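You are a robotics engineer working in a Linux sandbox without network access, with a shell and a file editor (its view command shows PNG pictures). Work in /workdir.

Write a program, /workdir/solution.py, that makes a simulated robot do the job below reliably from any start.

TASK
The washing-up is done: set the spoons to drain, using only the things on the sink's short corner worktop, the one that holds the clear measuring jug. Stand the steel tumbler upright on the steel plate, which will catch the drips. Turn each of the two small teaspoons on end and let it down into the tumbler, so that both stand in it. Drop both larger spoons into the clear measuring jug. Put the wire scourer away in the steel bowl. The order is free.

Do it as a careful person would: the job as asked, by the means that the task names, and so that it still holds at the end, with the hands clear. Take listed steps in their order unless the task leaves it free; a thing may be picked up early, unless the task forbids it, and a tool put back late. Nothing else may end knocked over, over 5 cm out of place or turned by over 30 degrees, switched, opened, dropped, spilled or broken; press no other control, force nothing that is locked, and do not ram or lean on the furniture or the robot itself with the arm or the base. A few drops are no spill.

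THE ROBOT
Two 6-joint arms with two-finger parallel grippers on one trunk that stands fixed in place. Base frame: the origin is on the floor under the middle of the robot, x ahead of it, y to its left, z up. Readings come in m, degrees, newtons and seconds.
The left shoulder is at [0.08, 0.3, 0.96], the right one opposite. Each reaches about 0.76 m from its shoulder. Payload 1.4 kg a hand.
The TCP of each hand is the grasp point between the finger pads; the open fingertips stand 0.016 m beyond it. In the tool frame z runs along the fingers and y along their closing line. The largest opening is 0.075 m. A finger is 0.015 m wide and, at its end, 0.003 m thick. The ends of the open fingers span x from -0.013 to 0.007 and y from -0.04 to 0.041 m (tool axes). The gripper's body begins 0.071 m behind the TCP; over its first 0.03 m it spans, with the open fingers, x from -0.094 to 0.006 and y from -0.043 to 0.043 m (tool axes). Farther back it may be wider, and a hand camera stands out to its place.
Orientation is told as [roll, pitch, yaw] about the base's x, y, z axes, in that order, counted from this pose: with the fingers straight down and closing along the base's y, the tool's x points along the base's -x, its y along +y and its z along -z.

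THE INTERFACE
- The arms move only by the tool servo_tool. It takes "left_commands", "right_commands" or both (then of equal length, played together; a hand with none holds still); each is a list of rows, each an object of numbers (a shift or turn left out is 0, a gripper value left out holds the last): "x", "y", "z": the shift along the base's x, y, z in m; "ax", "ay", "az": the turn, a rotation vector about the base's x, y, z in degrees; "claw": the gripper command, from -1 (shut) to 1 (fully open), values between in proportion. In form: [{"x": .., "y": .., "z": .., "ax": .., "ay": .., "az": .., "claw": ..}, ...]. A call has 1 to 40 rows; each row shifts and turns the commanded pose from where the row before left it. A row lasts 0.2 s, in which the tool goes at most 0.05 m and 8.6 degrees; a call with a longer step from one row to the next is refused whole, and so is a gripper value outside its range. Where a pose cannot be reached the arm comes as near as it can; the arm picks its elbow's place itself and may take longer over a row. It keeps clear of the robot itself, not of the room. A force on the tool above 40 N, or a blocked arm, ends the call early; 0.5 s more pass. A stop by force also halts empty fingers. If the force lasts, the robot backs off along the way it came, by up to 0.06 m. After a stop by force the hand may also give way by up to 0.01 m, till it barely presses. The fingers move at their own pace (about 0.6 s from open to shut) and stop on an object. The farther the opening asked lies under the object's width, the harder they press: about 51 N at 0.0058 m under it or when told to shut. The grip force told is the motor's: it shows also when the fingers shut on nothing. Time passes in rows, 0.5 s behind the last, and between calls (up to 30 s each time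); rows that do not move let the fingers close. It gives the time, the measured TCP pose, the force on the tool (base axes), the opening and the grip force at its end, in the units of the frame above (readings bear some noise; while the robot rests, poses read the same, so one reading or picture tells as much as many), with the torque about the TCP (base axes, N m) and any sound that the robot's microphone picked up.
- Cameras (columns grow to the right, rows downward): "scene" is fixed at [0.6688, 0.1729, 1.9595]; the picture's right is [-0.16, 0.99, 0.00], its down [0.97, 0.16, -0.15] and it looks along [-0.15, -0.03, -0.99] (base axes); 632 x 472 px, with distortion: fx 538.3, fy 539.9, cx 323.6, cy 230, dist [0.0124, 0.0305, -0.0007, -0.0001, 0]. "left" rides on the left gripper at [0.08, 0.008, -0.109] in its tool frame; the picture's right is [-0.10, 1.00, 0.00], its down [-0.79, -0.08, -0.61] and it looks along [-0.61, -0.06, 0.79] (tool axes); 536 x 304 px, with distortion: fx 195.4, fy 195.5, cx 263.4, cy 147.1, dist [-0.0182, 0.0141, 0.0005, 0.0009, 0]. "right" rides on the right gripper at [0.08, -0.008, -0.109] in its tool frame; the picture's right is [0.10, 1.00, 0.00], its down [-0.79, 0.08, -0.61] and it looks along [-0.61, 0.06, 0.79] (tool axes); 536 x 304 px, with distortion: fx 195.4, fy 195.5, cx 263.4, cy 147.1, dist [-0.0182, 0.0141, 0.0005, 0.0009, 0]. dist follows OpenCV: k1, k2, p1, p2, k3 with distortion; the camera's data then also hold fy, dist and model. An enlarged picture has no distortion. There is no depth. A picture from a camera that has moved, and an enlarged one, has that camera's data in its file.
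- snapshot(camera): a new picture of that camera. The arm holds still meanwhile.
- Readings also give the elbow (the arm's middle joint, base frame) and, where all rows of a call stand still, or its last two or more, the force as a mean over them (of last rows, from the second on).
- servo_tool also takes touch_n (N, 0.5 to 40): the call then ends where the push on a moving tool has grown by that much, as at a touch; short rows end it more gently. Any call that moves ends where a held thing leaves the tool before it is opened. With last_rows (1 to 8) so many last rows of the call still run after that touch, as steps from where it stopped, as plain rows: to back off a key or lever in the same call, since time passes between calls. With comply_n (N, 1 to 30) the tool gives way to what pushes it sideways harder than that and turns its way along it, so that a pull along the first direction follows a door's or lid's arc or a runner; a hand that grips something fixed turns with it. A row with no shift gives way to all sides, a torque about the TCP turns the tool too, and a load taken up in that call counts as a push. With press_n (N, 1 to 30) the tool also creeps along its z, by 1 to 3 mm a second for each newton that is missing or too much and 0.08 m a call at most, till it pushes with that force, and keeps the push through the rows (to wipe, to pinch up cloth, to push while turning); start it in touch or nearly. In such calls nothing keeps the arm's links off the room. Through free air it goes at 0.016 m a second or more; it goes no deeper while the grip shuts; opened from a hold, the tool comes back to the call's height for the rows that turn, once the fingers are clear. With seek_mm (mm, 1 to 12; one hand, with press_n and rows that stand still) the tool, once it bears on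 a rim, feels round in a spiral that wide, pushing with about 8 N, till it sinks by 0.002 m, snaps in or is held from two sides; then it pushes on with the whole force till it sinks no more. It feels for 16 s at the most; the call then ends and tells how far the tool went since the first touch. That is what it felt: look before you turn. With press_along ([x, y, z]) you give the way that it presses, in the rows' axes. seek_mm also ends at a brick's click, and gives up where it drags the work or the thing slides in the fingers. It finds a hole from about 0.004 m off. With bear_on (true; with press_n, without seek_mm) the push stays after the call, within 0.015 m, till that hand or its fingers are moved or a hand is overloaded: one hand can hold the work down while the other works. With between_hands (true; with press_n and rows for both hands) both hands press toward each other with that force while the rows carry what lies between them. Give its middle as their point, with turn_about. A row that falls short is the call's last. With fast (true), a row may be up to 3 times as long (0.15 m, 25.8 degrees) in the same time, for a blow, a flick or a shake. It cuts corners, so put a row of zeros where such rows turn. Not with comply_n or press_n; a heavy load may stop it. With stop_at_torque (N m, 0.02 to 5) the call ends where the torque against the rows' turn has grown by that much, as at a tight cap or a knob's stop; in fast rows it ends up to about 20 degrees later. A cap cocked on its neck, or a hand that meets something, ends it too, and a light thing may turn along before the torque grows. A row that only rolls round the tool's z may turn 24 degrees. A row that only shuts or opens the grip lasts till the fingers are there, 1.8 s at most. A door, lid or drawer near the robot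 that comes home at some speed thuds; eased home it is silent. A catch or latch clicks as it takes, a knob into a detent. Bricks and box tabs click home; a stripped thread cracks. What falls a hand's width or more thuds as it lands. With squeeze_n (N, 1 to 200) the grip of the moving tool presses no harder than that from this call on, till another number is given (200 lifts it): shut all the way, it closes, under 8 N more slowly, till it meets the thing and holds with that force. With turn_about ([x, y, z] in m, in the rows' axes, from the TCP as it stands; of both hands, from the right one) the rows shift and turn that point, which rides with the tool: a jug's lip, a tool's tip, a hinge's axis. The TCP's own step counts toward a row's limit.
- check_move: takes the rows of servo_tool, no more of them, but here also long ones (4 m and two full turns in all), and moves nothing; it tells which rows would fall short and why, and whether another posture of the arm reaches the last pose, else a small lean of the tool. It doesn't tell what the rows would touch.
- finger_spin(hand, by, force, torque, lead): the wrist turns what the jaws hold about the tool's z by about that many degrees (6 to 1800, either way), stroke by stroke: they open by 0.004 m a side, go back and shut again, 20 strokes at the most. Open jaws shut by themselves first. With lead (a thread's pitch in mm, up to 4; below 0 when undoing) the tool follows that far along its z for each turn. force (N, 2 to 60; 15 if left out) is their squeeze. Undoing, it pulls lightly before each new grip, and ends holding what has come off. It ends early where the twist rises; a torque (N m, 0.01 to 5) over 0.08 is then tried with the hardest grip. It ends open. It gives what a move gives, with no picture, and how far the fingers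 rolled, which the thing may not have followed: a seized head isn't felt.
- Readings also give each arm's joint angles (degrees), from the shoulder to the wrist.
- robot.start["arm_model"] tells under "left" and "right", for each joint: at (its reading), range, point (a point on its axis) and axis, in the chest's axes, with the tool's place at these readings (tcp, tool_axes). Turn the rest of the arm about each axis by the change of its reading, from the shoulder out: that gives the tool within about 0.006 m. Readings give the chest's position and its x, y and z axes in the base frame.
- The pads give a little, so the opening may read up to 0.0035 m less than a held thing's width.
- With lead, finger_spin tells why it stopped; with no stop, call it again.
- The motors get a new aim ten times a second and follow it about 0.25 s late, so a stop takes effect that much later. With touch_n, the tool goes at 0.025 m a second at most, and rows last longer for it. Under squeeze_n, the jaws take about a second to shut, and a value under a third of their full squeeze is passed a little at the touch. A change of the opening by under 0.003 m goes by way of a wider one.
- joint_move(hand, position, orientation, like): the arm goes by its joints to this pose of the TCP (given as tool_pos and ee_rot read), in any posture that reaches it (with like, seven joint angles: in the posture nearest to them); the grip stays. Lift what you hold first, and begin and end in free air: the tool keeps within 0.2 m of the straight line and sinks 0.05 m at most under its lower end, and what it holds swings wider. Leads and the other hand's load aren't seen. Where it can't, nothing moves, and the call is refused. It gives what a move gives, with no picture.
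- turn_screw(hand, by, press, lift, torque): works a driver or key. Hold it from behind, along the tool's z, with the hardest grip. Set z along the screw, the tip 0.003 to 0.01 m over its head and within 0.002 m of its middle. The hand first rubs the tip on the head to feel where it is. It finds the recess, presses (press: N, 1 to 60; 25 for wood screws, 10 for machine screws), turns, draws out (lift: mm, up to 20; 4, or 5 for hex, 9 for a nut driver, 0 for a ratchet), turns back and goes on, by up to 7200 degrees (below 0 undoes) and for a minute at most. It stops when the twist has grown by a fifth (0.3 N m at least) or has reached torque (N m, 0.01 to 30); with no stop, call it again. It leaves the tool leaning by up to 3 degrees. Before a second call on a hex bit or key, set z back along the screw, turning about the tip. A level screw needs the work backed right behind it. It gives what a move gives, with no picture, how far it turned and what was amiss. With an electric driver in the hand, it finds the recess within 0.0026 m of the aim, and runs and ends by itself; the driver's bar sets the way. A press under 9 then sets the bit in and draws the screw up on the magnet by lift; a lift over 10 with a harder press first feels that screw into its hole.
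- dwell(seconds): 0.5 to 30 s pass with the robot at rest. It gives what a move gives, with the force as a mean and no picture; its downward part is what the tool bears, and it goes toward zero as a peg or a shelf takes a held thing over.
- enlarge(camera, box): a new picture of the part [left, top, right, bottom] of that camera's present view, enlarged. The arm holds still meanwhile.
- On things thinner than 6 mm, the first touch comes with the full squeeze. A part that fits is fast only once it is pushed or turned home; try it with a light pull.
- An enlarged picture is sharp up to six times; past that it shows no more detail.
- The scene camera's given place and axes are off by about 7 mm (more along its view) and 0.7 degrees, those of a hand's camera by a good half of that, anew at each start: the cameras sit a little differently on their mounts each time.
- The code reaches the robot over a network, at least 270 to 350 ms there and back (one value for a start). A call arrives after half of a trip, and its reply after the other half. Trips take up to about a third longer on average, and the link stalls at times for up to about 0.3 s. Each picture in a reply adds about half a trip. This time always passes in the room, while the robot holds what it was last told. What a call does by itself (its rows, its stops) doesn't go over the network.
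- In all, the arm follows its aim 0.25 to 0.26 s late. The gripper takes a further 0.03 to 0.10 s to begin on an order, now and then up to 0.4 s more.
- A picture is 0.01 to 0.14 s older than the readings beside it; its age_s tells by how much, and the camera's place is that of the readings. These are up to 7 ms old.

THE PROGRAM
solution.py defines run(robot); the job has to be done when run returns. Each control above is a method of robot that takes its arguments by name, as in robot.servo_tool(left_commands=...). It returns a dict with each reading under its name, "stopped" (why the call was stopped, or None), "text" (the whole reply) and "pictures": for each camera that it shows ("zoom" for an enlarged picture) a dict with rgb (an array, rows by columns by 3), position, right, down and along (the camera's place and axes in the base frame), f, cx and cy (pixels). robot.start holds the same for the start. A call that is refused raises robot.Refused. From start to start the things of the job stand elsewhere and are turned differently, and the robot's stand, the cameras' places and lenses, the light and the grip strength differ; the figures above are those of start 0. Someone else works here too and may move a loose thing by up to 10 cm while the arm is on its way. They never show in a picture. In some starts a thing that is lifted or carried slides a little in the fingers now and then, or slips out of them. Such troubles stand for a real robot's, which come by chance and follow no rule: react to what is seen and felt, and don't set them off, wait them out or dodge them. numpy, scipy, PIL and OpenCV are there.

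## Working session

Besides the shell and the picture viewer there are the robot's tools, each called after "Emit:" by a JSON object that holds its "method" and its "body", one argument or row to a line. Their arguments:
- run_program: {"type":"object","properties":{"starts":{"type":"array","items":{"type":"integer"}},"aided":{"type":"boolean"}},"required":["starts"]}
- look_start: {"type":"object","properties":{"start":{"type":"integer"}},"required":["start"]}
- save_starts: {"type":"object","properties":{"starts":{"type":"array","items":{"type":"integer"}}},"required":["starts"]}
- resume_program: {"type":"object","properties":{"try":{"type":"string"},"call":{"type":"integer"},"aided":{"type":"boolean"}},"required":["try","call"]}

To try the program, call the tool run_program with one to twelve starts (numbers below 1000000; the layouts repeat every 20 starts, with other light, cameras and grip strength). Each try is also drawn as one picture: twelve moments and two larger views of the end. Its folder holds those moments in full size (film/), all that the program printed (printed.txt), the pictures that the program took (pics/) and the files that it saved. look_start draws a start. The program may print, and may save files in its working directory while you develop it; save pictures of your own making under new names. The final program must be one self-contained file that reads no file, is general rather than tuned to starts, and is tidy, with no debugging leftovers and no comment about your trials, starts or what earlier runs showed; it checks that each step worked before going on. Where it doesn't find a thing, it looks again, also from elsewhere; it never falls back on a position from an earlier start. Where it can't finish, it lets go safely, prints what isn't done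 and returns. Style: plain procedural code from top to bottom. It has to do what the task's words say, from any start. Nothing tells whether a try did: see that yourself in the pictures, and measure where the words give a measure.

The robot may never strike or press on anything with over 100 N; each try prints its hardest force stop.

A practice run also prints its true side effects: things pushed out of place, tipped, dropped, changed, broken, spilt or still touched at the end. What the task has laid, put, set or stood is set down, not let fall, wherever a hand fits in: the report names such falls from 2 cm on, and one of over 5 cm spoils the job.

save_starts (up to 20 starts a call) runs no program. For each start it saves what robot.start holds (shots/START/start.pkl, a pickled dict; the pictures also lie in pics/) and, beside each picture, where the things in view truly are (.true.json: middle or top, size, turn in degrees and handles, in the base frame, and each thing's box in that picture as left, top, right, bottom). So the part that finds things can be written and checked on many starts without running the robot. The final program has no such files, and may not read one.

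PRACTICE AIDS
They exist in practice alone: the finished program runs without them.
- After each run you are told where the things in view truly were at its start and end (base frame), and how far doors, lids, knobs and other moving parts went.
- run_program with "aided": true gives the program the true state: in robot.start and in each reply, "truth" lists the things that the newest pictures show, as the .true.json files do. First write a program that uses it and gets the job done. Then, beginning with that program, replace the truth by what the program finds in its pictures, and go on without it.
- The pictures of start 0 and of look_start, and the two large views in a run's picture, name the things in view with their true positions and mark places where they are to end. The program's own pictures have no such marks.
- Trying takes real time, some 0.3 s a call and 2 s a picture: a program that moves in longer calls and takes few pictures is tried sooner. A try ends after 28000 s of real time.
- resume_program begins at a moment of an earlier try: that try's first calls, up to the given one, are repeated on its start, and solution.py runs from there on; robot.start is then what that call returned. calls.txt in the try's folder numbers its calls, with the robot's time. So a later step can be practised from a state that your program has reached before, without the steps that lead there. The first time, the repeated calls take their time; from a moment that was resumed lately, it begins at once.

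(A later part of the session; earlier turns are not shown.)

```bash
cd /workdir; cat src/30_view.py src/60_job.py
```

```text
# ---------------------------------------------------------------- top views

CELL = 0.001
CORNER = np.array([0.15, -0.25])
GRID = vector(CORNER[0] + CELL * np.arange(860)[:, None], CORNER[1] + CELL * np.arange(980), TOP)


def blur(image, sigma):
    return cv2.GaussianBlur(image.astype(np.float32), (0, 0), sigma)


def blur_where(image, mask, sigma):
    return blur(image * mask, sigma) / (blur(mask, sigma) + 1e-4)


def shrink(mask, cells):
    return cv2.erode(mask.astype(np.uint8), np.ones((2 * cells + 1,) * 2, np.uint8)) > 0


def rectify(picture, usable=None):
    """The picture's log brightness on the worktop's plane, and where it has any."""
    light = np.log(picture["rgb"].mean(2, dtype=np.float32) + 10)
    inside = np.zeros(light.shape, np.uint8)
    inside[2:-2, 2:-2] = 1 if usable is None else usable[2:-2, 2:-2]
    where = project(picture, GRID).astype(np.float32)
    return cv2.remap(light, where, None, cv2.INTER_CUBIC), cv2.remap(inside, where, None, cv2.INTER_NEAREST) > 0


def make_view(eye, light, seen):
    """A top view: brightness, its edges and thin bright lines (both up to 1 in length), and where they are known.

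    An edge points up the slope. A line is given by its normal, with the angle doubled.
    """
    smooth = blur_where(light, seen, 0.9)
    slope = np.dstack(np.gradient(smooth))
    (xx, xy), (_, yy) = np.gradient(slope[..., 0]), np.gradient(slope[..., 1])
    seen, bend = shrink(seen, 2), np.dstack([yy - xx, -2 * xy])
    return {"eye": np.array(eye), "light": light, "seen": seen,
            "edges": slope / (norm(slope)[..., None] + 0.06) * seen[..., None],
            "lines": bend / (norm(bend)[..., None] + 0.008) * seen[..., None]}


def join_views(overview, tiles):
    """One top view from enlarged pictures, each brought to the overview's exposure."""
    base, seen = rectify(overview)
    light = base.copy()
    for tile in tiles:
        part, inside = rectify(tile)
        inside &= seen
        part += blur_where(base - blur(part, 1.0), shrink(inside, 3), 14)
        light[inside] = part[inside]
    return make_view(overview["position"], light, seen)


def flatten(view, points):
    """The cells of the view at which points above the worktop show."""
    eye = view["eye"]
    spread = (eye[2] - TOP) / np.maximum(eye[2] - points[..., 2:], 1e-3)
    return (eye[:2] + (points[..., :2] - eye[:2]) * spread - CORNER) / CELL


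def raise_to(view, cells, height):
    """The points at this height that show at these cells."""
    eye = view["eye"]
    xy = eye[:2] + (CORNER + cells * CELL - eye[:2]) * (eye[2] - height) / (eye[2] - TOP)
    return vector(xy[..., 0], xy[..., 1], height)


def look_up(image, cells):
    return map_coordinates(image, np.moveaxis(cells, -1, 0), output=np.float32, order=1)


# ---------------------------------------------------------------- finding things

LEAST_SCORES = {"plate": 0.5, "bowl": 0.5, "jug": 0.42, "scourer": 0.4, "tumbler": 0.48, "spoon": 0.38, "teaspoon": 0.38}
SPOON_BOWL = np.abs(np.arange(80) - 39.5) < 16  # the bowl's points in a spoon's outline
AROUND = level(np.linspace(0, 2 * np.pi, 96, endpoint=False))[:, :2]


def outward(loop):
    """Outward normals of an anticlockwise loop."""
    along = unit(np.roll(loop, -1, -2) - np.roll(loop, 1, -2))
    return vector(along[..., 1], -along[..., 0])


def doubled(v):
    """Directions with their angles doubled, so that opposite ones become equal."""
    return np.stack([v[..., 0] ** 2 - v[..., 1] ** 2, 2 * v[..., 0] * v[..., 1]], -1)


def agreement(field, loop, directions):
    return sum(look_up(field[..., k], loop) * directions[..., k] for k in (0, 1))


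def contrast(view, loop):
    """For each point of a loop of cells, how clearly the view gets darker outward (-1 to 1)."""
    return agreement(view["edges"], loop, -outward(loop))


def ring(centre, radius, count=72):
    return centre[..., None, :] + radius * level(np.linspace(0, 2 * np.pi, count, endpoint=False))


def spoon_points(kind, share, side=0.0, face_down=False):
    """Points of a spoon in its own frame: x from its middle toward the bowl, z above the worktop."""
    width, height = np.interp(share, *SPOON_WIDTH), np.interp(share, *SPOON_HEIGHT)
    if face_down:
        width, height = np.minimum(width, 0.88 * width + 0.004), 0.072 + 0.053 * share - height
    return LENGTHS[kind] * vector(share - 0.5, side * width, height)


def spoon_outline(spoon):
    """Points round a lying spoon, or round each of many."""
    share = np.r_[0, 0.012, np.linspace(0.03, 0.66, 22), np.linspace(0.69, 0.97, 14), 0.985, 1]
    loop = np.vstack([spoon_points(spoon["kind"], share[::-side], side, spoon["face_down"]) for side in (-1, 1)])
    return spoon["at"][..., None, :] + loop @ back(about(2, spoon["yaw"]))


def spoon_match(view, spoon):
    """How clearly each point of a spoon's outline shows, and whether it is in view.

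    Off the dark worktop a spoon may be darker than what is round it.
    """
    loop = flatten(view, spoon_outline(spoon))
    match = contrast(view, loop)
    if "light_ground" in view:
        match = np.where(look_up(view["light_ground"], loop) > 0.5, 0.8 * np.abs(match), match)
    return match, look_up(view["seen"], loop)


def spoon_score(view, spoon):
    """Both the bowl and the handle have to match."""
    match, seen = spoon_match(view, spoon)
    parts = [match[..., part].sum(-1) / np.maximum(seen[..., part].sum(-1), 16) for part in (SPOON_BOWL, ~SPOON_BOWL)]
    return (np.mean(parts, 0) + np.min(parts, 0)) / 2


def vessel_outline(view, kind, place, foot):
    """The cells round an upright vessel at (x, y, scale): its rim, and the jug's foot where that sticks out."""
    foot_radius, rim_radius, height, _ = SHAPES[kind]
    base, rim = (flatten(view, ring(vector(place[..., 0], place[..., 1], foot + z), radius * place[..., 2, None, None], 96))
                 for radius, z in ((foot_radius, 0), (rim_radius, height)))
    sticks_out = np.sum((base - rim) * AROUND, -1, keepdims=True) > 0
    return np.where(sticks_out & (kind == "jug"), base, rim)


def vessel_match(view, kind, outline):
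    """How clearly each point of a vessel's outline shows. The tumbler's rim is a thin bright line."""
    if kind == "tumbler":
        return agreement(view["lines"], outline, doubled(AROUND))
    match = agreement(view["edges"], outline, -AROUND)
    return np.maximum(match, -0.5 * match)


def vessel_score(view, kind, place, foot):
    outline = vessel_outline(view, kind, place, foot)
    return vessel_match(view, kind, outline).sum(-1) / np.maximum(look_up(view["seen"], outline).sum(-1), 50)


def climb(score, place, steps):
    """Searches round a place in finer and finer steps; gives the best place and its score."""
    offsets = combinations(*[np.arange(-2, 3)] * len(steps)).T * steps
    for scale in (1, 0.5, 0.25):
        trials = place + offsets * scale
        values = score(trials)
        place = trials[np.argmax(values)]
    return place, float(values.max())


def cell_points(view, height):
    """For each cell, the point at this height that shows there."""
    return raise_to(view, (GRID[..., :2] - CORNER) / CELL, height)


def sweep(field, loop, directions):
    """The mean agreement of a field with directions along a loop round (0, 0), for the loop shifted to each cell."""
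    cells = np.rint(loop).astype(int)
    reach = np.abs(cells).max()
    kernel = np.zeros((2 * reach + 1, 2 * reach + 1, 2), np.float32)
    np.add.at(kernel, tuple((cells + reach).T), directions / len(loop))
    return sum(cv2.filter2D(field[..., k], -1, kernel[..., k], borderType=cv2.BORDER_CONSTANT) for k in (0, 1))


def peaks(values, count, apart):
    """Indices of the highest values, each some cells from the others."""
    values, found = values.copy(), []
    for _ in range(count):
        i, j = np.unravel_index(np.argmax(values), values.shape)
        if values[i, j] <= 0:
            break
        found.append((i, j))
        values[max(i - apart, 0):i + apart + 1, max(j - apart, 0):j + apart + 1] = 0
    return found


def covered(view, points, cells=4):
    """The cells on and near the convex shape that the points span."""
    mask = np.zeros(GRID.shape[:2], np.uint8)
    hull = cv2.convexHull(np.clip(flatten(view, points.reshape(-1, 3)), -3000, 3000)[:, ::-1].astype(np.int32))
    cv2.fillConvexPoly(mask, hull, 1)
    cv2.polylines(mask, [hull], True, 1, 2 * cells + 1)
    return mask > 0


def without(view, mask):
    keep = ~mask[..., None]
    return dict(view, edges=view["edges"] * keep, lines=view["lines"] * keep, seen=view["seen"] & ~mask)


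def silhouette(view, thing):
    """The cells that a thing covers."""
    kind, at = thing["kind"], thing["at"]
    if kind in LENGTHS:
        return covered(view, spoon_outline(thing)[SPOON_BOWL], 3) | covered(view, spoon_outline(thing)[~SPOON_BOWL], 3)
    foot_radius, rim_radius, height, _ = SHAPES[kind]
    mask = covered(view, np.array([ring(at, foot_radius), ring(at + height * UP, rim_radius)]))
    if kind == "jug":
        for low, high in (((0.05, -0.014, 0.03), (0.103, 0.014, 0.135)), ((-0.073, -0.02, 0.12), (-0.04, 0.02, 0.145))):
            mask |= covered(view, at + combinations(*zip(low, high)).T @ about(2, thing["yaw"]).T)
    return mask


def find_bounds(view):
    """The wall on the left, the worktop's front edge and the sink's rim on the right, each as a line."""
    bounds = {}
    for name, axis, sign, places, span in (("wall", 1, 1, (0.4, 0.71), (0.35, 0.9)),
                                           ("front", 0, -1, (0.17, 0.45), (-0.1, 0.45)),
                                           ("sink", 1, -1, (-0.24, 0.1), (0.45, 0.85))):
        place, slope = combinations(np.arange(*places, CELL), np.arange(-0.03, 0.031, 0.005))
        along = np.arange(*span, 0.005)
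        across = place[:, None] + slope[:, None] * along
        cells = (vector(*((across, along) if axis == 0 else (along, across))) - CORNER) / CELL
        step = 6 * np.eye(2)[axis]
        rise = sign * (look_up(view["light"], cells + step) - look_up(view["light"], cells - step))
        values = (sign * look_up(view["edges"][..., axis], cells) * np.clip(rise, 0, 0.8)).mean(1)
        if name == "sink":
            values *= place > place[values > 0.6 * values.max()].max() - 0.015
        bounds[name] = (place[np.argmax(values)], slope[np.argmax(values)])
    return bounds


def inside_by(bounds, name, points):
    """How far points lie on the worktop's side of one of its bounds."""
    place, slope = bounds[name]
    x, y = points[..., 0], points[..., 1]
    return place + slope * x - y if name == "wall" else x - place - slope * y if name == "front" else y - place - slope * x


def on_worktop(bounds, points, margin):
    return np.all([inside_by(bounds, name, points) > margin for name in bounds], axis=0)


def find_vessel(view, bounds, kind, foot=TOP, near=None, radius=0.0):
    """The best match for an upright vessel, anywhere or near a point."""
    rim = vessel_outline(view, kind, np.r_[view["eye"][:2], 1], foot)
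    points = cell_points(view, foot + SHAPES[kind][2])
    allowed = on_worktop(bounds, points, SHAPES[kind][0] - 0.02)
    if near is not None:
        allowed &= norm(points[..., :2] - near[:2]) < radius
    values = sweep(view["lines"] if kind == "tumbler" else doubled(view["edges"]), rim - rim.mean(0), doubled(AROUND))
    best = {"kind": kind, "at": np.zeros(3), "yaw": 0.0, "score": 0.0}
    for index in peaks(values * allowed, 8, 3):
        place, score = climb(lambda p: vessel_score(view, kind, p, foot), np.r_[points[index][:2], 1], [0.0012, 0.0012, 0.012])
        if score > best["score"]:
            best.update(at=np.r_[place[:2], foot], scale=place[2], score=score)
    if kind == "jug":
        best["yaw"] = find_handle(view, best)
    return best


def find_handle(view, jug):
    """The direction of the jug's handle, by its two sides and the spout opposite."""
    def sides(loop):
        match = contrast(view, flatten(view, jug["at"] + loop @ back(about(2, yaw))))
        return vector(match[:, 1:11].mean(1), match[:, 13:23].mean(1))

    yaw = np.arange(0, 360, 2) * DEG
    reach, side = np.linspace(0.064, 0.098, 12), np.linspace(0.032, -0.032, 24)
    handle = np.max([sides(np.vstack([vector(reach, -half, 0.125), vector(reach[::-1], half, 0.125)]))
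                     for half in (0.0095, 0.011, 0.0125)], 0)
    spout = sides(vector(-0.072 + 0.68 * np.abs(side), side, SHAPES["jug"][2]))
    return yaw[np.argmax(handle.sum(1) + handle.min(1) + np.abs(spout).mean(1))]


def find_bowl(view, bounds):
    """The rims of bowl and jug look equally wide from above, but the bowl's is sharper and its inside brighter."""
    def likeness(thing):
        inside = covered(view, ring(thing["at"] + SHAPES["bowl"][2] * UP, 0.9 * SHAPES["bowl"][1]), 0)
        return thing["score"] + 0.5 * view["light"][inside].mean() if thing["score"] > LEAST_SCORES["bowl"] else 0

    first = find_vessel(view, bounds, "bowl")
    return max(first, find_vessel(without(view, silhouette(view, first)), bounds, "bowl"), key=likeness)


def wires(view):
    """For each cell, how clearly strong edges run in all directions round it."""
    ex, ey = view["edges"][..., 0], view["edges"][..., 1]
    xx, yy, xy = blur(ex * ex, 3), blur(ey * ey, 3), blur(ex * ey, 3)
    return np.clip(((xx + yy) / 2 - np.sqrt((xx - yy) ** 2 / 4 + xy ** 2) - 0.05) / 0.11, 0, 1)


def find_scourer(view, bounds):
    """The scourer is a round patch of wires."""
    distance = norm(vector(np.arange(-46, 47)[:, None], np.arange(-46, 47))) * CELL
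    body, around = (distance > 0.012) & (distance < 0.035), (distance > 0.038) & (distance < 0.046)
    values = cv2.filter2D(wires(view), -1, (body / body.sum() - 0.7 * around / around.sum()).astype(np.float32))
    points = cell_points(view, TOP + 0.02)
    values *= on_worktop(bounds, points, -0.01)
    index = np.unravel_index(np.argmax(values), values.shape)
    return {"kind": "scourer", "at": np.r_[points[index][:2], TOP], "yaw": 0.0, "score": float(values[index])}


def fit_spoon(view, kind, oval, face_down):
    """The best match for a spoon whose bowl is near a point."""
    def spoon_at(place):
        middle = vector(place[..., 0], place[..., 1], TOP) - 0.34 * LENGTHS[kind] * level(place[..., 2])
        return {"kind": kind, "at": middle, "yaw": place[..., 2], "face_down": face_down}

    place = np.r_[oval[:2], 0]
    for shifts, turns in (([-0.001, 0.001], np.arange(360)), (np.arange(-0.004, 0.005, 0.002), np.arange(-8, 9))):
        places = place + combinations(shifts, shifts, turns * DEG).T
        place = places[np.argmax(spoon_score(view, spoon_at(places)))]
    place, score = climb(lambda p: spoon_score(view, spoon_at(p)), place, [0.001, 0.001, 0.5 * DEG])
    return dict(spoon_at(place), score=score)


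def handle_runs_on(view, spoon):
    """Whether two straight edges go on past the end of the handle, as on a longer spoon."""
    sides, across, along = np.array([-1, 1])[:, None, None], np.arange(0.001, 0.011, CELL)[:, None], np.linspace(0.005, 0.03, 12)
< truncated lines 330-384 >
...unds"]
    for kind in [kind for kind in SHAPES if kind in lacking(scene)]:
        rest = unexplained(view, scene, *{"scourer": ("plate", "bowl"), "tumbler": ("plate",)}.get(kind, ()))
        thing = (find_scourer(rest, bounds) if kind == "scourer" else find_bowl(rest, bounds) if kind == "bowl"
                 else find_vessel(rest, bounds, kind))
        if thing["score"] > LEAST_SCORES[kind]:
            scene["things"].append(thing)
    light_ground = [~on_worktop(bounds, GRID, 0.0)] + [silhouette(view, plate) for plate in things_of(scene, "plate")]
    rest = dict(unexplained(view, scene, "plate"), light_ground=np.any(light_ground, 0))
    for spoon in find_spoons(rest, bounds, earlier, any("lifted" in hold for hold in scene["failed"])):
        if len(things_of(scene, spoon["kind"])) < 2:
            scene["things"].append(spoon)


def presence(view, thing):
    """How clearly a thing shows where it is expected. The arm may hide two thirds of a vessel's rim."""
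    kind, at = thing["kind"], thing["at"]
    if kind in LENGTHS:
        match, seen = spoon_match(view, thing)
        return (match.sum() + 2) / (seen.sum() + 4)
    if kind == "scourer":
        spot = covered(view, ring(at + 0.025 * UP, 0.022), 0) & view["seen"]
        return (wires(view)[spot].sum() + 100) / (spot.sum() + 200)
    match = vessel_match(view, kind, vessel_outline(view, kind, np.r_[at[:2], thing["scale"]], at[2]))
    return np.convolve(np.tile(match, 2), np.full(32, 1 / 32)).max()


def change_in(view, earlier, vessel):
    """The area in which the vessel looks different than in an earlier view."""
    _, rim, height, _ = SHAPES[vessel["kind"]]
    mouth = covered(view, ring(vessel["at"] + height * UP, rim))
    return np.sum(norm(view["edges"] - earlier["edges"])[mouth] > 0.6) * CELL ** 2


def standing_spoon(kind, vessel, lean, first_share):
    """Points up a spoon that leans in this direction, from the edge of a vessel's floor over the opposite rim."""
    foot, rim, height, floor = SHAPES[vessel["kind"]]
    low, high = vector(-0.85 * foot, 0, floor), vector(0.92 * rim, 0, height)
    points = low + LENGTHS[kind] * np.arange(first_share, 1.01, 0.04)[:, None] * unit(high - low)
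    return vessel["at"] + points @ back(about(2, lean))


def find_lean(view, earlier, kind, vessel):
    """The direction in which a spoon leans that has come into a vessel since an earlier view."""
    leans = np.arange(0, 360, 4) * DEG
    upper_ends = flatten(view, standing_spoon(kind, vessel, leans, 0.84))
    return leans[np.argmax(look_up(blur(norm(view["edges"] - earlier["edges"]), 2), upper_ends).mean(1))]
# ---------------------------------------------------------------- getting to know the worktop

WORKTOP = vector(np.arange(0.22, 0.92, 0.02)[:, None], np.arange(-0.18, 0.66, 0.02), TOP)
TARGETS = {"scourer": "bowl", "tumbler": "plate", "spoon": "jug", "teaspoon": "tumbler"}
# Poses as heading, distance from the shoulder, height, pitch and roll.
PARKING = {"left": (-68, 0.22, 1.03, 75), "right": (-30, 0.22, 1.03, 75)}
FACING_WALL = {"left": [(-10, 0.5, 1.14, 0), (0, 0.5, 1.16, -5)], "right": [(35, 0.5, 1.14, 0), (25, 0.5, 1.16, -5)]}
OVERLOOKS = {"left": [(-25, 0.58, 1.06, 45, 90), (-10, 0.61, 1.07, 30, -90), (-10, 0.45, 1.01, 60, -40),
                      (-30, 0.42, 1.01, 75, 90), (-20, 0.36, 1.0, 45, 0), (-5, 0.36, 1.0, 78, 0)],
             "right": [(25, 0.59, 1.06, 40, 90), (30, 0.52, 1.02, 55, 0), (35, 0.42, 1.01, 75, -60), (30, 0.44, 1.01, 70, 40)]}


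def attempt(action, *arguments):
    """Whether an action went through; if not, the reason is printed."""
    try:
        action(*arguments)
    except RuntimeError as trouble:
        print(f"{action.__name__}: {trouble}")
        return False
    return True


def parked(arm):
    return solve_joints(arm["side"], around_shoulder(arm, *PARKING[arm["side"]]))


def clear_the_view(arm):
    """Raises the hand from where it starts and draws it back from the worktop."""
    position, R = tool_pose(arm)
    follow(arm, through(arm["aim"], joints_for(arm, (position + 0.08 * UP, R)), parked(arm)), FAST)


def park(arm, scene):
    """Draws the hand back from the worktop, high over things whose places may have changed."""
    for rises in ((10, 18, 30), (18, 30), (0, 5)):
        if attempt(travel, arm, scene, parked(arm), NO_LOAD, rises):
            break


def calibrated(arm):
    return len(arm["sightings"]) >= 3


def at_target(scene, thing):
    return thing["kind"] not in LENGTHS and any(norm((thing["at"] - target["at"])[:2]) < 0.055
                                                for target in things_of(scene, TARGETS[thing["kind"]]))


def count_spoons(scene, before, kind):
    """A spoon counts as put away when it has just been carried, lies nowhere, and its vessel looks different."""
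    lying, count = len(things_of(scene, kind)), scene["put away"][kind]
    for vessel in things_of(scene, TARGETS[kind]):
        if before["carried"] == kind and lying < len(things_of(before, kind)):
            count += int(change_in(scene["view"], before["view"], vessel) > 60e-6)
            scene["leans"][kind] = find_lean(scene["view"], before["view"], kind, vessel)
        vessel["spoons"] = lying < 2 and kind in scene["leans"]
        if vessel["spoons"]:
            vessel["standing"] = standing_spoon(kind, vessel, scene["leans"][kind], 0.0 if kind == "spoon" else 0.6)
    scene["put away"][kind] = min(count, 2 - lying)


def survey(robot, before, hand_views=()):
    """The scene as it is now. What the scene camera does not show is looked for in the views from a hand."""
    view = look_down(robot, WORKTOP)
    scene = dict(before, view=view, things=[], carried=None, pattern=speckle(view["light"], view["seen"])[0],
                 bounds=before["bounds"] or find_bounds(view))
    for old in things_of(before, *TARGETS.values()):
        vessel = find_vessel(view, scene["bounds"], old["kind"], old["at"][2], old["at"], 0.015)
        if vessel["score"] > 0.8 * LEAST_SCORES[old["kind"]]:
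            scene["things"].append(vessel)
    find_things(view, scene, before["things"])
    for hand_view in hand_views:
        if lacking(scene):
            find_things(hand_view, scene, before["things"])
    for tumbler in things_of(scene, "tumbler"):
        tumbler["at"][2] = TOP + SHAPES["plate"][3] * at_target(scene, tumbler)
    for kind in LENGTHS:
        count_spoons(scene, before, kind)
    return scene


def look_around(arm, scene):
    """Looks with the hand's camera from many poses, which calibrates the arm, and then surveys the scene anew."""
    for place in [] if arm["sightings"] else FACING_WALL[arm["side"]]:
        if attempt(travel, arm, scene, joints_for(arm, around_shoulder(arm, *place))) and measure_mount(arm):
            break
    views = []
    for place in OVERLOOKS[arm["side"]]:
        goal = joints_for(arm, around_shoulder(arm, *place))
        if clearance(arm, scene, goal, hand_shape(arm, WIDEST)) > 0.025 and attempt(travel, arm, scene, goal):
            view = look_from_hand(arm, scene["pattern"])
            if arm["sightings"]:
                views.append(view)
    park(arm, scene)
    return survey(arm["robot"], scene, views[::-1])


# ---------------------------------------------------------------- taking and putting

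# The stops on the way to a grasp: the distance left, the step, the tolerance along the tool's axes, and the
# most corrections. There are few at the last stop, where the fingertips may touch the worktop.
APPROACH = ((0.05, STEADY, 0.004, 4), (0.035, SLOW, (0.004, 0.001, 0.01), 4), (0.012, SLOW, (0.004, 0.0015, 0.01), 4),
            (0, SLOW, (0.004, 0.003, 0.0012), 2))
LEAST_PRESENCE = {"plate": 0.3, "bowl": 0.3, "jug": 0.3, "scourer": 0.12, "tumbler": 0.2, "spoon": 0.18, "teaspoon": 0.18}


def check_place(arm, scene, thing, view=None):
    """Raises RuntimeError if a thing no longer shows where it was.

    If it was missed there before and then found again, it is only hard to see past the hand.
    """
    if thing["kind"] in TARGETS.values():
        view = look_down(arm["robot"], thing["at"])
    shows = presence(view or look_from_hand(arm), thing) > LEAST_PRESENCE[thing["kind"]]
    if not shows and not any(same_place(thing, other) for other in scene["missed"]):
        scene["missed"].append(thing)
        raise RuntimeError(f"the {thing['kind']} no longer shows where it was")


def check_not_moved(arm, scene, vessel):
    """Raises RuntimeError if a vessel, which the hand may well hide, shows clearly at another place."""
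    view = unexplained(look_down(arm["robot"], vessel["at"]), apart_from(scene, vessel), "plate")
    found = find_vessel(view, scene["bounds"], vessel["kind"], vessel["at"][2], vessel["at"], 0.12)
    if (found["score"] > LEAST_SCORES[vessel["kind"]] and norm(found["at"] - vessel["at"]) > 0.015
            and presence(view, vessel) < 0.4):
        raise RuntimeError(f"the {vessel['kind']} has been moved")


def loaded(hold):
    return "lifted" in hold and 0.002 < hold["arm"]["opening"] < hold["opening"] - 0.003


def take(hold, scene):
    """Approaches the thing while watching it, grips it and lifts it."""
    arm, thing = hold["arm"], hold["thing"]
    thing["spoons"] = False  # the usual berth round spoons in a vessel can't be kept when the vessel is gripped
    travel(arm, scene, joints_for(arm, hold["above"]))
    set_opening(arm, hold["opening"])
    view = look_from_hand(arm, scene["pattern"])
    position, R = hold["grasp"]
    for short, step, tolerance, tries in APPROACH:
        check_place(arm, scene, thing, view)
        pose, view = (position - short * R[:, 2], R), None
        slide_to(arm, pose, step)
        settle(arm, pose, tolerance, tries)
        if norm(tool_pose(arm)[0] - pose[0]) > 0.012:
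            raise RuntimeError("something is in the fingers' way")
    set_opening(arm, 0)
    if abs(arm["opening"] - hold["width"]) > 0.002 + 0.15 * hold["width"]:
        raise RuntimeError(f"the fingers did not close on the {thing['kind']} as meant")
    position, R = hold["gripped"] = tool_pose(arm)
    hold["load"], scene["carried"] = load_in_hand(thing, hold["gripped"]), thing["kind"]
    hold["lifted"] = (position + 0.035 * UP - 0.012 * level(reach_heading(arm, position)), R)
    slide_to(arm, hold["lifted"], SLOW)


def put(hold, scene):
    """Carries the load to its target, or to a free place, lowers it and lets go."""
    arm, thing, target = hold["arm"], hold["thing"], hold["target"]
    (entry, end), cost = plan_release(hold, scene, target) if target else plan_laying(hold, scene)
    if cost == np.inf:
        raise RuntimeError("the load can't be put down as it is held")
    travel(arm, scene, joints_for(arm, entry), hold["load"])
    hold["entry"] = entry
    settle(arm, entry, 0.003)
    if target:
        check_place(arm, scene, target)
    lower(arm, end)
    if target:
        check_not_moved(arm, scene, target)
    position, R = tool_pose(arm)
    points = position + hold["load"] @ R.T
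    if points[:, 2].min() > TOP + (0.08 if thing["kind"] == "spoon" else 0.05):
        raise RuntimeError("the load does not go down")
    if not loaded(hold):
        raise RuntimeError("the load has left the fingers")
    if target and thing["kind"] in LENGTHS:
        target["spoons"] = True
    elif target:
        thing["at"] = np.r_[points[0, :2], TOP + SHAPES[target["kind"]][3]]
    set_opening(arm, letting_go(hold))


def put_back(hold, scene):
    """Lowers the load to where it was taken."""
    arm = hold["arm"]
    if "entry" in hold:
        slide_to(arm, hold.pop("entry"), SLOW)
    if norm(tool_pose(arm)[0] - hold["lifted"][0]) > 0.045:
        travel(arm, scene, joints_for(arm, hold["lifted"]), hold["load"], (18, 30))
    lower(arm, (hold["gripped"][0] + 0.001 * UP, hold["gripped"][1]))


def withdraw(hold):
    """Opens the fingers and draws them back along themselves, and upward."""
    arm = hold["arm"]
    if arm["opening"] < hold["opening"] - 0.003:
        set_opening(arm, hold["opening"])
    position, R = tool_pose(arm)
    behind, rise = combinations((0.06, 0.04, 0.02, 0), (0.01, 0.03, 0.06))
    ends = position - behind[:, None] * R[:, 2] + rise[:, None] * UP
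    costs = np.abs(behind - 0.06) * 50 + rise * 10 + np.where(spare_range(joints_for(arm, (ends, R[None]))) < -3 * DEG, 9, 0)
    slide_to(arm, (ends[np.argmin(costs)], R), 1.5 * SLOW)
    set_opening(arm, WIDEST)


def carry_out(hold, scene):
    """Moves one thing. After any trouble it is put back, if it is still held, and the hand comes free."""
    rest = apart_from(scene, hold["thing"])
    if not (attempt(take, hold, scene) and attempt(put, hold, rest)):
        scene["failed"].append(hold)
        for _ in range(3):
            if not loaded(hold) or attempt(put_back, hold, rest):
                break
    for _ in range(3):
        if attempt(withdraw, hold):
            break


# ---------------------------------------------------------------- the job

def pending(scene):
    return [thing for kind in TARGETS for thing in things_of(scene, kind) if not at_target(scene, thing)]


def next_hold(arms, scene):
    """The first thing that is easy to take, or else the easiest. The teaspoons wait for the tumbler."""
    things, best, least = pending(scene), None, np.inf
    for thing in things:
        waits = thing["kind"] == "teaspoon" and any(other["kind"] == "tumbler" for other in things)
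        for target in things_of(scene, TARGETS[thing["kind"]]) if 20 * waits < least else []:
            hold = plan_step(arms if thing["kind"] == "scourer" else arms[:1], scene, thing, target)
            if hold and hold["total"] < 4 and not waits:
                return hold
            if hold and hold["total"] + 20 * waits < least:
                best, least = hold, hold["total"] + 20 * waits
    return best


def run(robot):
    arms = [make_arm(robot, side) for side in ("left", "right")]
    for arm in arms:
        attempt(clear_the_view, arm)
    scene = survey(robot, {"bounds": None, "things": [], "put away": dict.fromkeys(LENGTHS, 0), "leans": {},
                           "carried": None, "failed": [], "missed": []})
    for _ in range(20):
        if lacking(scene) or not calibrated(arms[0]):
            scene = look_around(arms[0], scene)
        hold = next_hold(arms, scene)
        if not hold:
            break
        if calibrated(hold["arm"]):
            carry_out(hold, scene)
            park(hold["arm"], scene)
            scene = survey(robot, scene)
        else:
            scene = look_around(hold["arm"], scene)
    for thing in pending(scene):
        print(f"Not done: the {thing['kind']} has not been brought to the {TARGETS[thing['kind']]}.")
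    for kind in lacking(scene):
        print(f"Not done: a {kind} could not be found.")
    if not pending(scene) and not lacking(scene):
        print("The job is done.")
```

```bash
cd /workdir; cat src/40_sight.py src/50_plan.py
```

```text
# ---------------------------------------------------------------- looking

def look_down(robot, points):
    """A sharp top view of the area round these points, from enlarged pictures of the scene camera."""
    overview = robot.snapshot(camera="scene")["pictures"]["scene"]
    size, box = np.array(overview["rgb"].shape[1::-1]), np.array([240, 180])
    where = np.clip(project(overview, points.reshape(-1, 3)), 0, size)
    low, high = where.min(0), where.max(0)
    counts = np.maximum(np.ceil((high - low - 10) / (box - 10)), 1).astype(int)
    corners = [np.linspace(low[k], high[k] - box[k], counts[k]) if counts[k] > 1 else [(low[k] + high[k] - box[k]) / 2]
               for k in (0, 1)]
    tiles = []
    for corner in np.clip(combinations(*corners).T, 0, size - box).astype(int):
        if np.all((where >= corner) & (where <= corner + box), 1).mean() > 0.01:
            tiles.append(robot.enlarge(camera="scene", box=np.r_[corner, corner + box].tolist())["pictures"]["zoom"])
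    return join_views(overview, tiles)


def speckle(light, seen):
    """The worktop's fine pattern at an even strength, and where it shows."""
    seen = shrink(seen & (np.abs(blur(light, 1.5) - blur(light, 5)) < 0.2) & (light < np.log(160)), 3)
    pattern = (blur(light, 1) - blur_where(light, seen, 4)) * seen
    return np.clip(pattern / np.sqrt(blur_where(pattern ** 2, seen, 8) + 1e-5), -2.5, 2.5), seen


def past_fingers(arm, picture):
    """The part of a hand camera's picture that the gripper does not hide."""
    usable = np.ones(picture["rgb"].shape[:2], np.uint8)
    camera = posed(picture, *arm["mount"])
    half = arm["opening"] / 2
    parts = [combinations((-0.1, 0.012), (-0.06, 0.06), (-0.075, -0.06)).T]
    for side in (-1, 1):
        parts.append(np.array([[0.011, half - 0.003, 0.02], [0.011, half + 0.007, 0.02], [-0.06, half - 0.003, -0.015],
                               [0.011, half + 0.04, -0.055], [-0.1, half + 0.03, -0.05], [0.011, half - 0.003, -0.06],
                               [-0.1, half - 0.003, -0.04]]) * [1, side, 1])
    for part in parts:
        cv2.fillConvexPoly(usable, cv2.convexHull(project(camera, part).astype(np.int32)), 0)
    return usable


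def match_patches(pattern, picture, usable, search, half):
    """Points where patches of the worktop seem to be in a picture, and where they are in the pattern."""
    patches, seen = speckle(*rectify(picture, usable))
    rays = GRID - picture["position"]
    sharp = norm(rays) ** 2 / -rays[..., 2] / picture["f"] < 0.0035
    cover = cv2.blur((seen & sharp & (pattern != 0)).astype(np.float32), (2 * half + 1,) * 2)
    wide, pairs = half + search, []
    for i, j in 12 * np.argwhere(cover[wide:-wide - 1:12, wide:-wide - 1:12] > 0.55) + wide:
        fit = cv2.matchTemplate(pattern[i - wide:i + wide + 1, j - wide:j + wide + 1],
                                patches[i - half:i + half + 1, j - half:j + half + 1], cv2.TM_CCORR) / (2 * half + 1) ** 2
        _, best, _, (b, a) = cv2.minMaxLoc(fit)
        if best > 0.15 and 0 < min(a, b) and max(a, b) < 2 * search:
            before, after = np.array([fit[a - 1, b], fit[a, b - 1]]), np.array([fit[a + 1, b], fit[a, b + 1]])
            shift = np.array([a, b]) - search + 0.5 * (before - after) / (before + after - 2 * best - 1e-9)
            pairs.append([GRID[i, j], GRID[i, j] + np.r_[shift * CELL, 0]])
    return np.swapaxes(np.reshape(pairs, (-1, 2, 3)), 0, 1)


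def locate_camera(pattern, picture, usable):
    """The picture with its camera's place corrected by the worktop's speckle, or None."""
    def shifted(x):
        return posed(picture, picture["position"] + x[:3], turn(x[3:]) @ camera_axes(picture))

    def misfit(x):
        return np.r_[(project(shifted(x), true[kept]) - pixels[kept]).ravel(), x * [5, 5, 5, 1.25, 1.25, 1.25]]

    change = np.zeros(6)
    for search, half in ((30, 18), (8, 16), (3, 14)):
        seeming, true = match_patches(pattern, shifted(change), usable, search, half)
        if len(true) < 20:
            return None
        kept, pixels = np.ones(len(true), bool), project(shifted(change), seeming)
        if search > 10:
            kept = cv2.estimateAffine2D(seeming[:, :2] / CELL, true[:, :2] / CELL, ransacReprojThreshold=3)[1].ravel() > 0
        change = least_squares(misfit, change, loss="cauchy", x_scale=[0.01] * 3 + [0.05] * 3).x
        agreeing = np.sum(norm(project(shifted(change), true) - pixels) < 1.5)
        if agreeing < max(12, 0.3 * len(true)):
            return None
    return shifted(change) if agreeing >= 60 else None


def fit_errors(arm):
    """Fits the arm's errors to the poses in which its camera was located, most closely to the last one."""
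    joints, positions, axes = (np.array(part) for part in zip(*arm["sightings"]))
    weights = np.r_[np.ones(len(joints) - 1), 4][:, None]

    def misfit(x):
        position, R = camera_at(dict(arm, errors=x * ERROR_SIZES), joints)
        return np.r_[(weights * np.c_[(position - positions) / 0.001, turn_of(R @ back(axes)) / 0.004]).ravel(), x]

    arm["errors"] = least_squares(misfit, arm["errors"] / ERROR_SIZES, loss="soft_l1", f_scale=3).x * ERROR_SIZES


def look_from_hand(arm, pattern=None):
    """A top view from the hand's camera. Given the worktop's pattern, it also refines the arm's errors."""
    picture = arm["robot"].snapshot(camera=arm["side"])["pictures"][arm["side"]]
    usable = past_fingers(arm, picture)
    for sag in [] if pattern is None else [0] if arm["sightings"] else [4, 7, 1, -2, 10]:
        located = locate_camera(pattern, posed(picture, *camera_at(arm, arm["joints"] + sag * DEG * np.eye(6)[3])), usable)
        if located:
            arm["sightings"].append((arm["joints"], located["position"], camera_axes(located)))
            fit_errors(arm)
            break
    picture = posed(picture, *camera_at(arm, arm["joints"]))
    return make_view(picture["position"], *rectify(picture, usable))


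def measure_mount(arm):
    """Corrects the camera's place on the gripper by the open fingertips, seen against the light wall."""
    side, sides = arm["side"], np.array([-1, 1])
    tips = vector(0.006, sides * (arm["opening"] / 2 + 0.0015), 0.0155)
    middle = project(posed(arm["robot"].start["pictures"][side], *arm["mount"]), tips).mean(0)
    box = np.r_[middle - [88, 50], middle + [88, 50]].astype(int).tolist()
    picture = arm["robot"].enlarge(camera=side, box=box)["pictures"]["zoom"]
    light = blur(picture["rgb"].mean(2), 0.7)
    _, parts = cv2.connectedComponents((light < 0.55 * np.median(light)).astype(np.uint8))
    pixels = []
    for half in np.array_split(np.arange(light.shape[1]), 2):
        rows, columns = np.nonzero(parts == np.argmax(np.r_[0, np.bincount(parts[-1, half])[1:]]))
        pixels.append([columns[rows <= rows.min() + 2].mean(), rows.min()])
    position, axes = arm["mount"]
    fit = least_squares(lambda x: (project(posed(picture, position + x, axes), tips) - pixels).ravel(), np.zeros(3))
    if norm(fit.x) > 0.02 or np.abs(fit.fun).max() > 3:
        return False
    arm["mount"] = (position + fit.x, axes)
    return True
# ---------------------------------------------------------------- keeping clear

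TRUNK = ((-0.2, -0.36, 0.0), (0.1, 0.36, 0.98))
NO_LOAD = np.zeros((0, 3))


def hand_shape(arm, opening, load=NO_LOAD):
    """Balls (x, y, z, radius) in the tool's frame for the gripper and its load; thin parts have no radius."""
    z = np.arange(0.016, -0.056, -0.005)
    edge = np.interp(z, [-0.05, -0.04, -0.02, 0.016], [-0.108, -0.09, -0.055, -0.013])
    outer = opening / 2 + np.interp(z, [-0.055, -0.005, 0.016], [0.033, 0.007, 0.003])
    finger = np.vstack([vector(x, y, z, 0) for x, y in ((0.007, opening / 2), (0.007, outer), (edge, opening / 2),
                                                        (edge / 2, outer))])
    body = combinations((-0.083, -0.06, -0.035, -0.01), (-0.028, 0, 0.028), (-0.082,), (0.02,)).T
    rest = [[-0.044, 0, -0.125, 0.04], [-0.044, 0, -0.166, 0.05], [0.02, 0, -0.118, 0.012], [0.05, 0, -0.118, 0.012],
            np.r_[arm["mount"][0] + [0.006, 0, -0.009], 0.022]]
    return np.vstack([finger, finger * [1, -1, 1, 1], body, rest, np.c_[load, np.zeros(len(load))]])


def box_distance(points, low, high):
    return norm(np.maximum(np.maximum(low - points, points - high), 0))


def distance_from(thing, points, thin=False):
    """How far points are from a thing. Points marked as thin may be inside a vessel and brush a spoon there."""
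    kind, local = thing["kind"], (points - thing["at"]) @ about(2, thing["yaw"])
    if kind in LENGTHS:
        local = local / LENGTHS[kind]
        return LENGTHS[kind] * np.minimum(box_distance(local, (-0.5, -0.034, 0), (0.2, 0.034, 0.1)),
                                          box_distance(local, (0.2, -0.103, 0), (0.5, 0.103, 0.1)))
    foot, rim, height, _ = SHAPES[kind]
    if thing.get("lying"):
        return box_distance(local, (-height / 2, -rim, 0), (height / 2, rim, 2 * rim))
    waist = 0.058 if kind == "bowl" else 0.6 * foot + 0.4 * rim
    beside = norm(local[..., :2]) - np.interp(local[..., 2], [0, 0.4 * height, height], [foot, waist, rim])
    above = np.maximum(local[..., 2] - height, 0)
    distance = np.hypot(np.where(thin, beside, np.maximum(beside, 0)), above)
    if kind == "jug":
        distance = np.minimum(distance, box_distance(local, (0.056, -0.014, 0.03), (0.103, 0.014, 0.137)))
        distance = np.minimum(distance, box_distance(local, (-0.073, -0.015, 0.125), (-0.058, 0.015, 0.145)))
    if thing.get("spoons") and thin is False:
        distance = np.minimum(distance, np.hypot(np.maximum(beside - 0.02, 0), np.maximum(above - 0.035, 0)))
    elif "standing" in thing:
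        gap = norm(points[..., None, :] - thing["standing"]).min(-1)
        distance = np.minimum(distance, np.where(thin, 0.004 + gap / 2, gap - 0.008))
    return distance


def clearance(arm, scene, q, shape, target=None, landing=False):
    """The least gap between the arm and the room. When landing, the thin parts may reach the worktop."""
    position, R = pose_at(arm, q)
    parts, (read_position, _) = links(arm["side"], q + joint_errors(arm["errors"], q))
    points = position[..., None, :] + np.concatenate([shape[:, :3] @ back(R), parts - read_position[..., None, :]], -2)
    radii = np.r_[shape[:, 3], 0.06, 0.055, 0.042]
    (x, y, z), sensed = np.moveaxis(points, -1, 0), radii + (0.016 if landing else 0.04)
    gaps = np.where(landing & (radii == 0), 1.0, z - TOP)
    gaps = np.minimum(gaps, np.minimum(inside_by(scene["bounds"], "wall", points), box_distance(points, *TRUNK)))
    for thing in scene["things"]:
        reach, height = (0.11, 0.18) if thing["kind"] in ("jug", "tumbler") else (0.11, 0.05)
        near = ((x - thing["at"][0]) ** 2 + (y - thing["at"][1]) ** 2 < (reach + sensed) ** 2) & (z < TOP + height + sensed)
        if near.any():
            thin = np.broadcast_to(radii == 0, near.shape)[near] if thing is target or thing["kind"] == "plate" else False
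            gaps[near] = np.minimum(gaps[near], distance_from(thing, points[near], thin))
    return (gaps - radii).min(-1)


def crowding(room, least, ample):
    """A cost that is 0 with ample room, 1 with the least, and infinite with less."""
    return np.where(room < least, np.inf, np.clip((ample - room) / (ample - least), 0, 1) ** 2)


def choose(arm, scene, poses, costs, shape, target=None, least=np.inf):
    """Index and cost of the best of many short moves, given as poses by step and by move."""
    q = joints_for(arm, poses)
    costs = costs + 1.5 * crowding(spare_range(q).min(0), 0, 8 * DEG)
    order, best = np.argsort(costs)[:np.sum(costs < least)], None
    for some in np.array_split(order, len(order) // 30 + 1):
        totals = costs[some]
        for steps in (q[-1:], q[-3:-2], q):  # two steps rule out most moves
            some, totals = some[totals < least], totals[totals < least]
            if len(some):
                gaps = clearance(arm, scene, steps[:, some], shape, target, landing=True).min(0)
                totals = costs[some] + 5 * crowding(gaps, 0.003, 0.016)
        if np.any(totals < least):
            best, least = some[np.argmin(totals)], totals.min()
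    return (0, np.inf) if best is None else (best, least)


def travel(arm, scene, goal, load=NO_LOAD, rises=(0, 5, 10, 18, 30)):
    """Goes to joint angles through free air, rising on the way as far as needed. A load stays over the worktop."""
    shape, start = hand_shape(arm, arm["opening"], load), arm["joints"]
    best, least = None, np.inf
    for first, last in sorted(itertools.product(rises, repeat=2), key=sum):
        cost = 0.01 * (first + last)
        if cost >= least:
            break
        raised = [np.clip(q + rise * DEG * np.array([0, -1, 0, 1, 0, 0]), *JOINT_RANGES)
                  for q, rise in ((start, first), (goal, last))]
        path = through(start, *raised, goal)
        gaps = clearance(arm, scene, path, shape)
        positions = pose_at(arm, path)[0]
        lengths = np.r_[0, norm(np.diff(positions, axis=0))]
        cost += 60 * np.sum(lengths * crowding(gaps, min(0.002, gaps[0] - 0.002), 0.04).clip(0, 1e6))
        if len(load):
            cost += 20 * np.sum(lengths * ~on_worktop(scene["bounds"], positions, 0.0))
        if cost < least:
            best, least = path, cost
    if least > 100:
        raise RuntimeError("there is no free way")
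    follow(arm, best, STEADY if len(load) else FAST)


# ---------------------------------------------------------------- choosing grasps and releases

# Where a spoon may be gripped, as a share of its length, and which end then goes down (1 for the bowl).
SPOON_GRIPS = [(0.22, 1), (0.28, 1), (0.35, 1), (0.42, 1), (0.5, 1), (0.58, 1), (0.42, -1), (0.5, -1), (0.84, -1)]


def reach_heading(arm, point):
    return bearing(point - SHOULDERS[arm["side"]])


def body_points(thing):
    """Points on a thing where it is. The first is the middle of its foot or the end of its handle."""
    kind = thing["kind"]
    if kind in LENGTHS:
        share = np.r_[0, np.linspace(0.03, 0.97, 22), 1]
        local = np.vstack([spoon_points(kind, share, -1), spoon_points(kind, share, 1)])
    else:
        foot, rim, height, _ = SHAPES[kind]
        rings = ((0, 0.015), (0.5, 0.026), (1, 0.015)) if kind == "scourer" else ((0, foot), (0.5, foot), (1, rim))
        local = np.vstack([np.zeros(3)] + [ring(share * height * UP, radius, 12) for share, radius in rings])
        if thing.get("lying"):
            local = (local - height / 2 * UP) @ about(1, np.pi / 2).T + (foot + rim) / 2 * UP
    return thing["at"] + local @ about(2, thing["yaw"]).T


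def make_hold(arm, scene, thing, poses, costs, width, pitch, end=-1):
    """The best of some grasps that hold a thing in the same way, across this width, or None.

    The thing's lower end is toward the tool's x, and it stands upright when the tool has the given pitch.
    """
    opening = width + 0.02 if thing["kind"] in LENGTHS else WIDEST
    above = (poses[0] - 0.07 * poses[1][..., 2], poses[1])
    index, cost = choose(arm, apart_from(scene, thing), straight(above, poses, 4), costs, hand_shape(arm, opening))
    if cost == np.inf:
        return None
    hold = {"arm": arm, "thing": thing, "cost": cost, "width": width, "opening": opening, "pitch": pitch, "end": end,
            "above": (above[0][index], above[1][index]), "grasp": (poses[0][index], poses[1][index])}
    return dict(hold, load=load_in_hand(thing, hold["grasp"]))


def load_in_hand(thing, pose):
    """The thing's points in the tool's frame, once the fingers have centred it."""
    load = (body_points(thing) - pose[0]) @ pose[1]
    if thing["kind"] in LENGTHS:
        load[:, 1] -= np.tile(load[:, 1].reshape(2, -1).mean(0), 2)
    else:
        load[:, 1] -= load[1:, 1].mean()
    return load


def spoon_holds(arm, scene, spoon):
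    """Pinches from above, with the fingers tilted along the spoon and, for more reach, across it."""
    kind, holds = spoon["kind"], []
    across = np.array([0, 5, -5, 10, -10, 20, -20, 30, -30, 40, -40]) * DEG
    for (share, end), tilt in itertools.product(SPOON_GRIPS, np.arange(-40, 21, 10) * DEG):
        if share == 0.5 and end == -1 and tilt > 0:
            continue
        pinch = spoon["at"] + about(2, spoon["yaw"]) @ spoon_points(kind, share)
        width = 2 * LENGTHS[kind] * np.interp(share, *SPOON_WIDTH)
        R = turn(across[:, None] * level(spoon["yaw"])) @ attitude(spoon["yaw"] + (end > 0) * np.pi, np.pi / 2 + tilt)
        tip = np.array([-0.003 - 0.01 * np.clip(tilt / (20 * DEG), -1, 1), 0, 0.016])
        corners = combinations((-0.013, 0.007), (-width / 2 - 0.013, width / 2 + 0.013), (0.016,)).T - tip
        lowest = (corners @ back(R))[..., 2].min(-1)
        bite = np.minimum((pinch[2] - spoon["at"][2] - 0.0005 + lowest) / -R[:, 2, 2], 0.02 if scene["failed"] else 0.009)
        positions = pinch + bite[:, None] * R[..., 2] - R @ tip
        costs = 2 * crowding(bite, 0.003, 0.008) + np.abs(across) / (12 * DEG) + (tilt / (30 * DEG)) ** 2 + (share > 0.7) * 0.5
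        holds.append(make_hold(arm, scene, spoon, (positions, R), costs, width, tilt, end))
    return holds


def round_holds(arm, scene, thing):
    """Grasps across a round thing: the scourer from any side, the tumbler from the side or, lying, from above."""
    holds, swing, width = [], np.arange(-90, 91, 10) * DEG, 0.066 if thing["kind"] == "tumbler" else 0.038
    if thing.get("lying"):
        across = np.arange(-40, 41, 10) * DEG
        for tilt, along in itertools.product(np.arange(-40, 31, 10) * DEG, (0.01, 0.025)):
            R = turn(across[:, None] * level(thing["yaw"])) @ attitude(thing["yaw"], np.pi / 2 + tilt)
            positions = thing["at"] + along * level(thing["yaw"]) + 0.03 * UP + 0 * R[..., 2]
            holds.append(make_hold(arm, scene, thing, (positions, R), np.abs(across) / (30 * DEG), width, tilt))
        return holds
    if thing["kind"] == "tumbler":
        choices = itertools.product(np.arange(10, 46, 5) * DEG, (0.055, 0.065, 0.075))
    else:
        choices = itertools.product(np.arange(40, 91, 10) * DEG, (SHAPES["scourer"][2] / 2,))
    for pitch, height in choices:
        R = attitude(reach_heading(arm, thing["at"]) + swing, pitch)
        positions = thing["at"] + height * UP + R @ ([0, 0, 0.004] if thing["kind"] == "tumbler" else [-0.003, 0, -0.009])
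        holds.append(make_hold(arm, scene, thing, (positions, R), (swing / (40 * DEG)) ** 2, width, pitch))
    return holds


def lower_end(hold):
    return hold["load"][len(hold["load"]) // 2 - 1 if hold["end"] > 0 else 0] * [1, 0, 1]


def release_choices(kind, target):
    """Ways to put a load down, and their costs.

    A way is the hand's swing from the arm's line, the load's lean at the end and the share of it at the entry,
    how far it stays short of the target's middle and aside from it, and the height at which it is let go.
    """
    swings = np.array([0, 15, -15, 35, -35]) * DEG
    if kind == "tumbler":
        ways = combinations(swings, [0], [1], np.arange(0, 0.041, 0.01), [0], [-0.002])
        return ways, (ways[3] / 0.035) ** 2
    if kind == "scourer":
        ways = combinations(swings, np.arange(-40, 21, 4) * DEG, [1], np.arange(-0.016, 0.03, 0.008), [0],
                            [0.002, 0.005, 0.008, 0.011, 0.015, 0.02, 0.028])
        return ways, (ways[1] / (30 * DEG)) ** 2 + (ways[3] / 0.02) ** 2 + (ways[5] / 0.007) ** 2
    room, height = SHAPES[target["kind"]][0] - 0.012, 0.012 if kind == "teaspoon" else 0.02
    ways = combinations(swings, np.arange(-12, 31, 6) * DEG, [1, 0.3], room * np.array([0, 0.35, 0.7, 1]),
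                        room * np.array([0, 0.55, -0.55] if target.get("spoons") else [0]), height * np.array([0.5, 1, 1.6, 2.4]))
    return ways, (ways[1] / (20 * DEG) - 0.6) ** 2 + 0.2 * (1 - ways[2]) + 0.3 * (ways[4] != 0) + (ways[5] / height) ** 2


def plan_release(hold, scene, target, least=np.inf):
    """The poses between which the load is lowered into or onto its target, and their cost."""
    arm, kind = hold["arm"], hold["thing"]["kind"]
    _, _, height, floor = SHAPES[target["kind"]]
    (swing, lean, first_lean, short, aside, fall), costs = release_choices(kind, target)
    heading = reach_heading(arm, target["at"]) + swing
    R = attitude(heading, hold["pitch"] + lean * [first_lean, np.ones_like(lean)])
    offset = short[:, None] * level(heading) + aside[:, None] * level(heading + np.pi / 2)
    positions = target["at"] - np.array([offset if kind == "tumbler" else 0.3 * offset, offset])
    positions -= R @ (hold["load"][1:].mean(0) if kind == "scourer" else lower_end(hold))
    heights = np.broadcast_arrays(height + (0.055 if target.get("spoons") else 0.025), floor + fall)
    positions[..., 2] = target["at"][2] + heights - (R[..., 2, :] @ hold["load"].T).min(-1)
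    if kind == "tumbler":
        costs += 100 * crowding(0.8 + short - norm(target["at"] - SHOULDERS[arm["side"]]), -1, 0.1)
    poses = straight(*zip(positions, R), 7)
    shape = hand_shape(arm, letting_go(hold), hold["load"])
    index, cost = choose(arm, scene, poses, costs + (swing / (30 * DEG)) ** 2, shape, target, least)
    return list(zip(positions[:, index], R[:, index])), cost


def letting_go(hold):
    """The opening that frees the load."""
    return hold["opening"] + (0.012 if hold["thing"]["kind"] in LENGTHS and hold["end"] < 0 else 0)


def awkwardness(arm, thing):
    """0 for a thing that lies near and in line with the arm, and about 1 for one that lies far or across."""
    angle = thing["yaw"] - reach_heading(arm, thing["at"])
    distance = norm((thing["at"] - SHOULDERS[arm["side"]])[..., :2])
    return np.abs(np.sin(angle if thing["kind"] in LENGTHS else angle / 2)) + 10 * np.maximum(distance - 0.38, 0)


def plan_laying(hold, scene):
    """The poses between which the load is laid down on free worktop, to be easier to take, and their cost."""
    arm, thing = hold["arm"], hold["thing"]
    heading, distance, yaw = combinations(np.arange(-60, 61, 8) * DEG, [0.3, 0.34, 0.38], np.arange(-160, 161, 20) * DEG)
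    places = SHOULDERS[arm["side"]] + distance[:, None] * level(heading)
    places[:, 2] = TOP + 0.002
    R = about(2, yaw) @ hold["grasp"][1]
    positions = places + about(2, yaw) @ (hold["grasp"][0] - thing["at"])
    points = positions[:, None] + hold["load"] @ back(R)
    room = np.min([distance_from(other, points) for other in scene["things"]]
                  + [inside_by(scene["bounds"], name, points) for name in scene["bounds"]], (0, 2))
    costs = (3 * crowding(room, 0.01, 0.08) + 2 * norm(places - thing["at"]) + 0.1 * np.abs(yaw)
             + 4 * awkwardness(arm, dict(thing, at=places, yaw=thing["yaw"] + yaw)))
    poses = straight((positions + 0.04 * UP, R), (positions, R), 3)
    index, cost = choose(arm, scene, poses, costs, hand_shape(arm, hold["opening"], hold["load"]))
    return list(zip(poses[0][::2, index], poses[1][::2, index])), cost


def same_place(thing, other):
    return thing["kind"] == other["kind"] and norm(thing["at"] - other["at"]) < 0.005


def setbacks(scene, hold):
    """A cost for the failures with this thing where it is, highest for those with a like grasp."""
    position, R = hold["grasp"]
    return sum(1 + 2 * (norm(position - other["grasp"][0]) < 0.008 and norm(turn_of(R @ other["grasp"][1].T)) < 6 * DEG)
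               for other in scene["failed"] if same_place(hold["thing"], other["thing"]))


def plan_step(arms, scene, thing, target):
    """The best hold for bringing a thing to its target, or else for laying it where it is easier to take."""
    holds = []
    for arm in arms:
        found = (spoon_holds if thing["kind"] in LENGTHS else round_holds)(arm, scene, thing)
        holds += [dict(hold, cost=hold["cost"] + (arm["side"] == "right") + setbacks(scene, hold)) for hold in found if hold]
    scene, best, least = apart_from(scene, thing), None, np.inf
    lies = thing["kind"] in LENGTHS or thing.get("lying")
    for hold in sorted(holds, key=lambda hold: hold["cost"]):
        if hold["cost"] < least and not (thing["kind"] in LENGTHS and abs(sideways(hold)) > 0.2):
            cost = hold["cost"] + plan_release(hold, scene, target, min(least, 30) - hold["cost"])[1]
            if cost < least:
                best, least = dict(hold, target=target, total=cost), cost
        if lies and hold["cost"] + 6 < least and awkwardness(hold["arm"], thing) > 0.5:
            cost = hold["cost"] + 6 + plan_laying(hold, scene)[1]
            if cost < least:
                best, least = dict(hold, target=None, total=cost), cost
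    return best


def sideways(hold):
    """The slope of the line along which the fingers close."""
    return hold["grasp"][1][2, 1]
```

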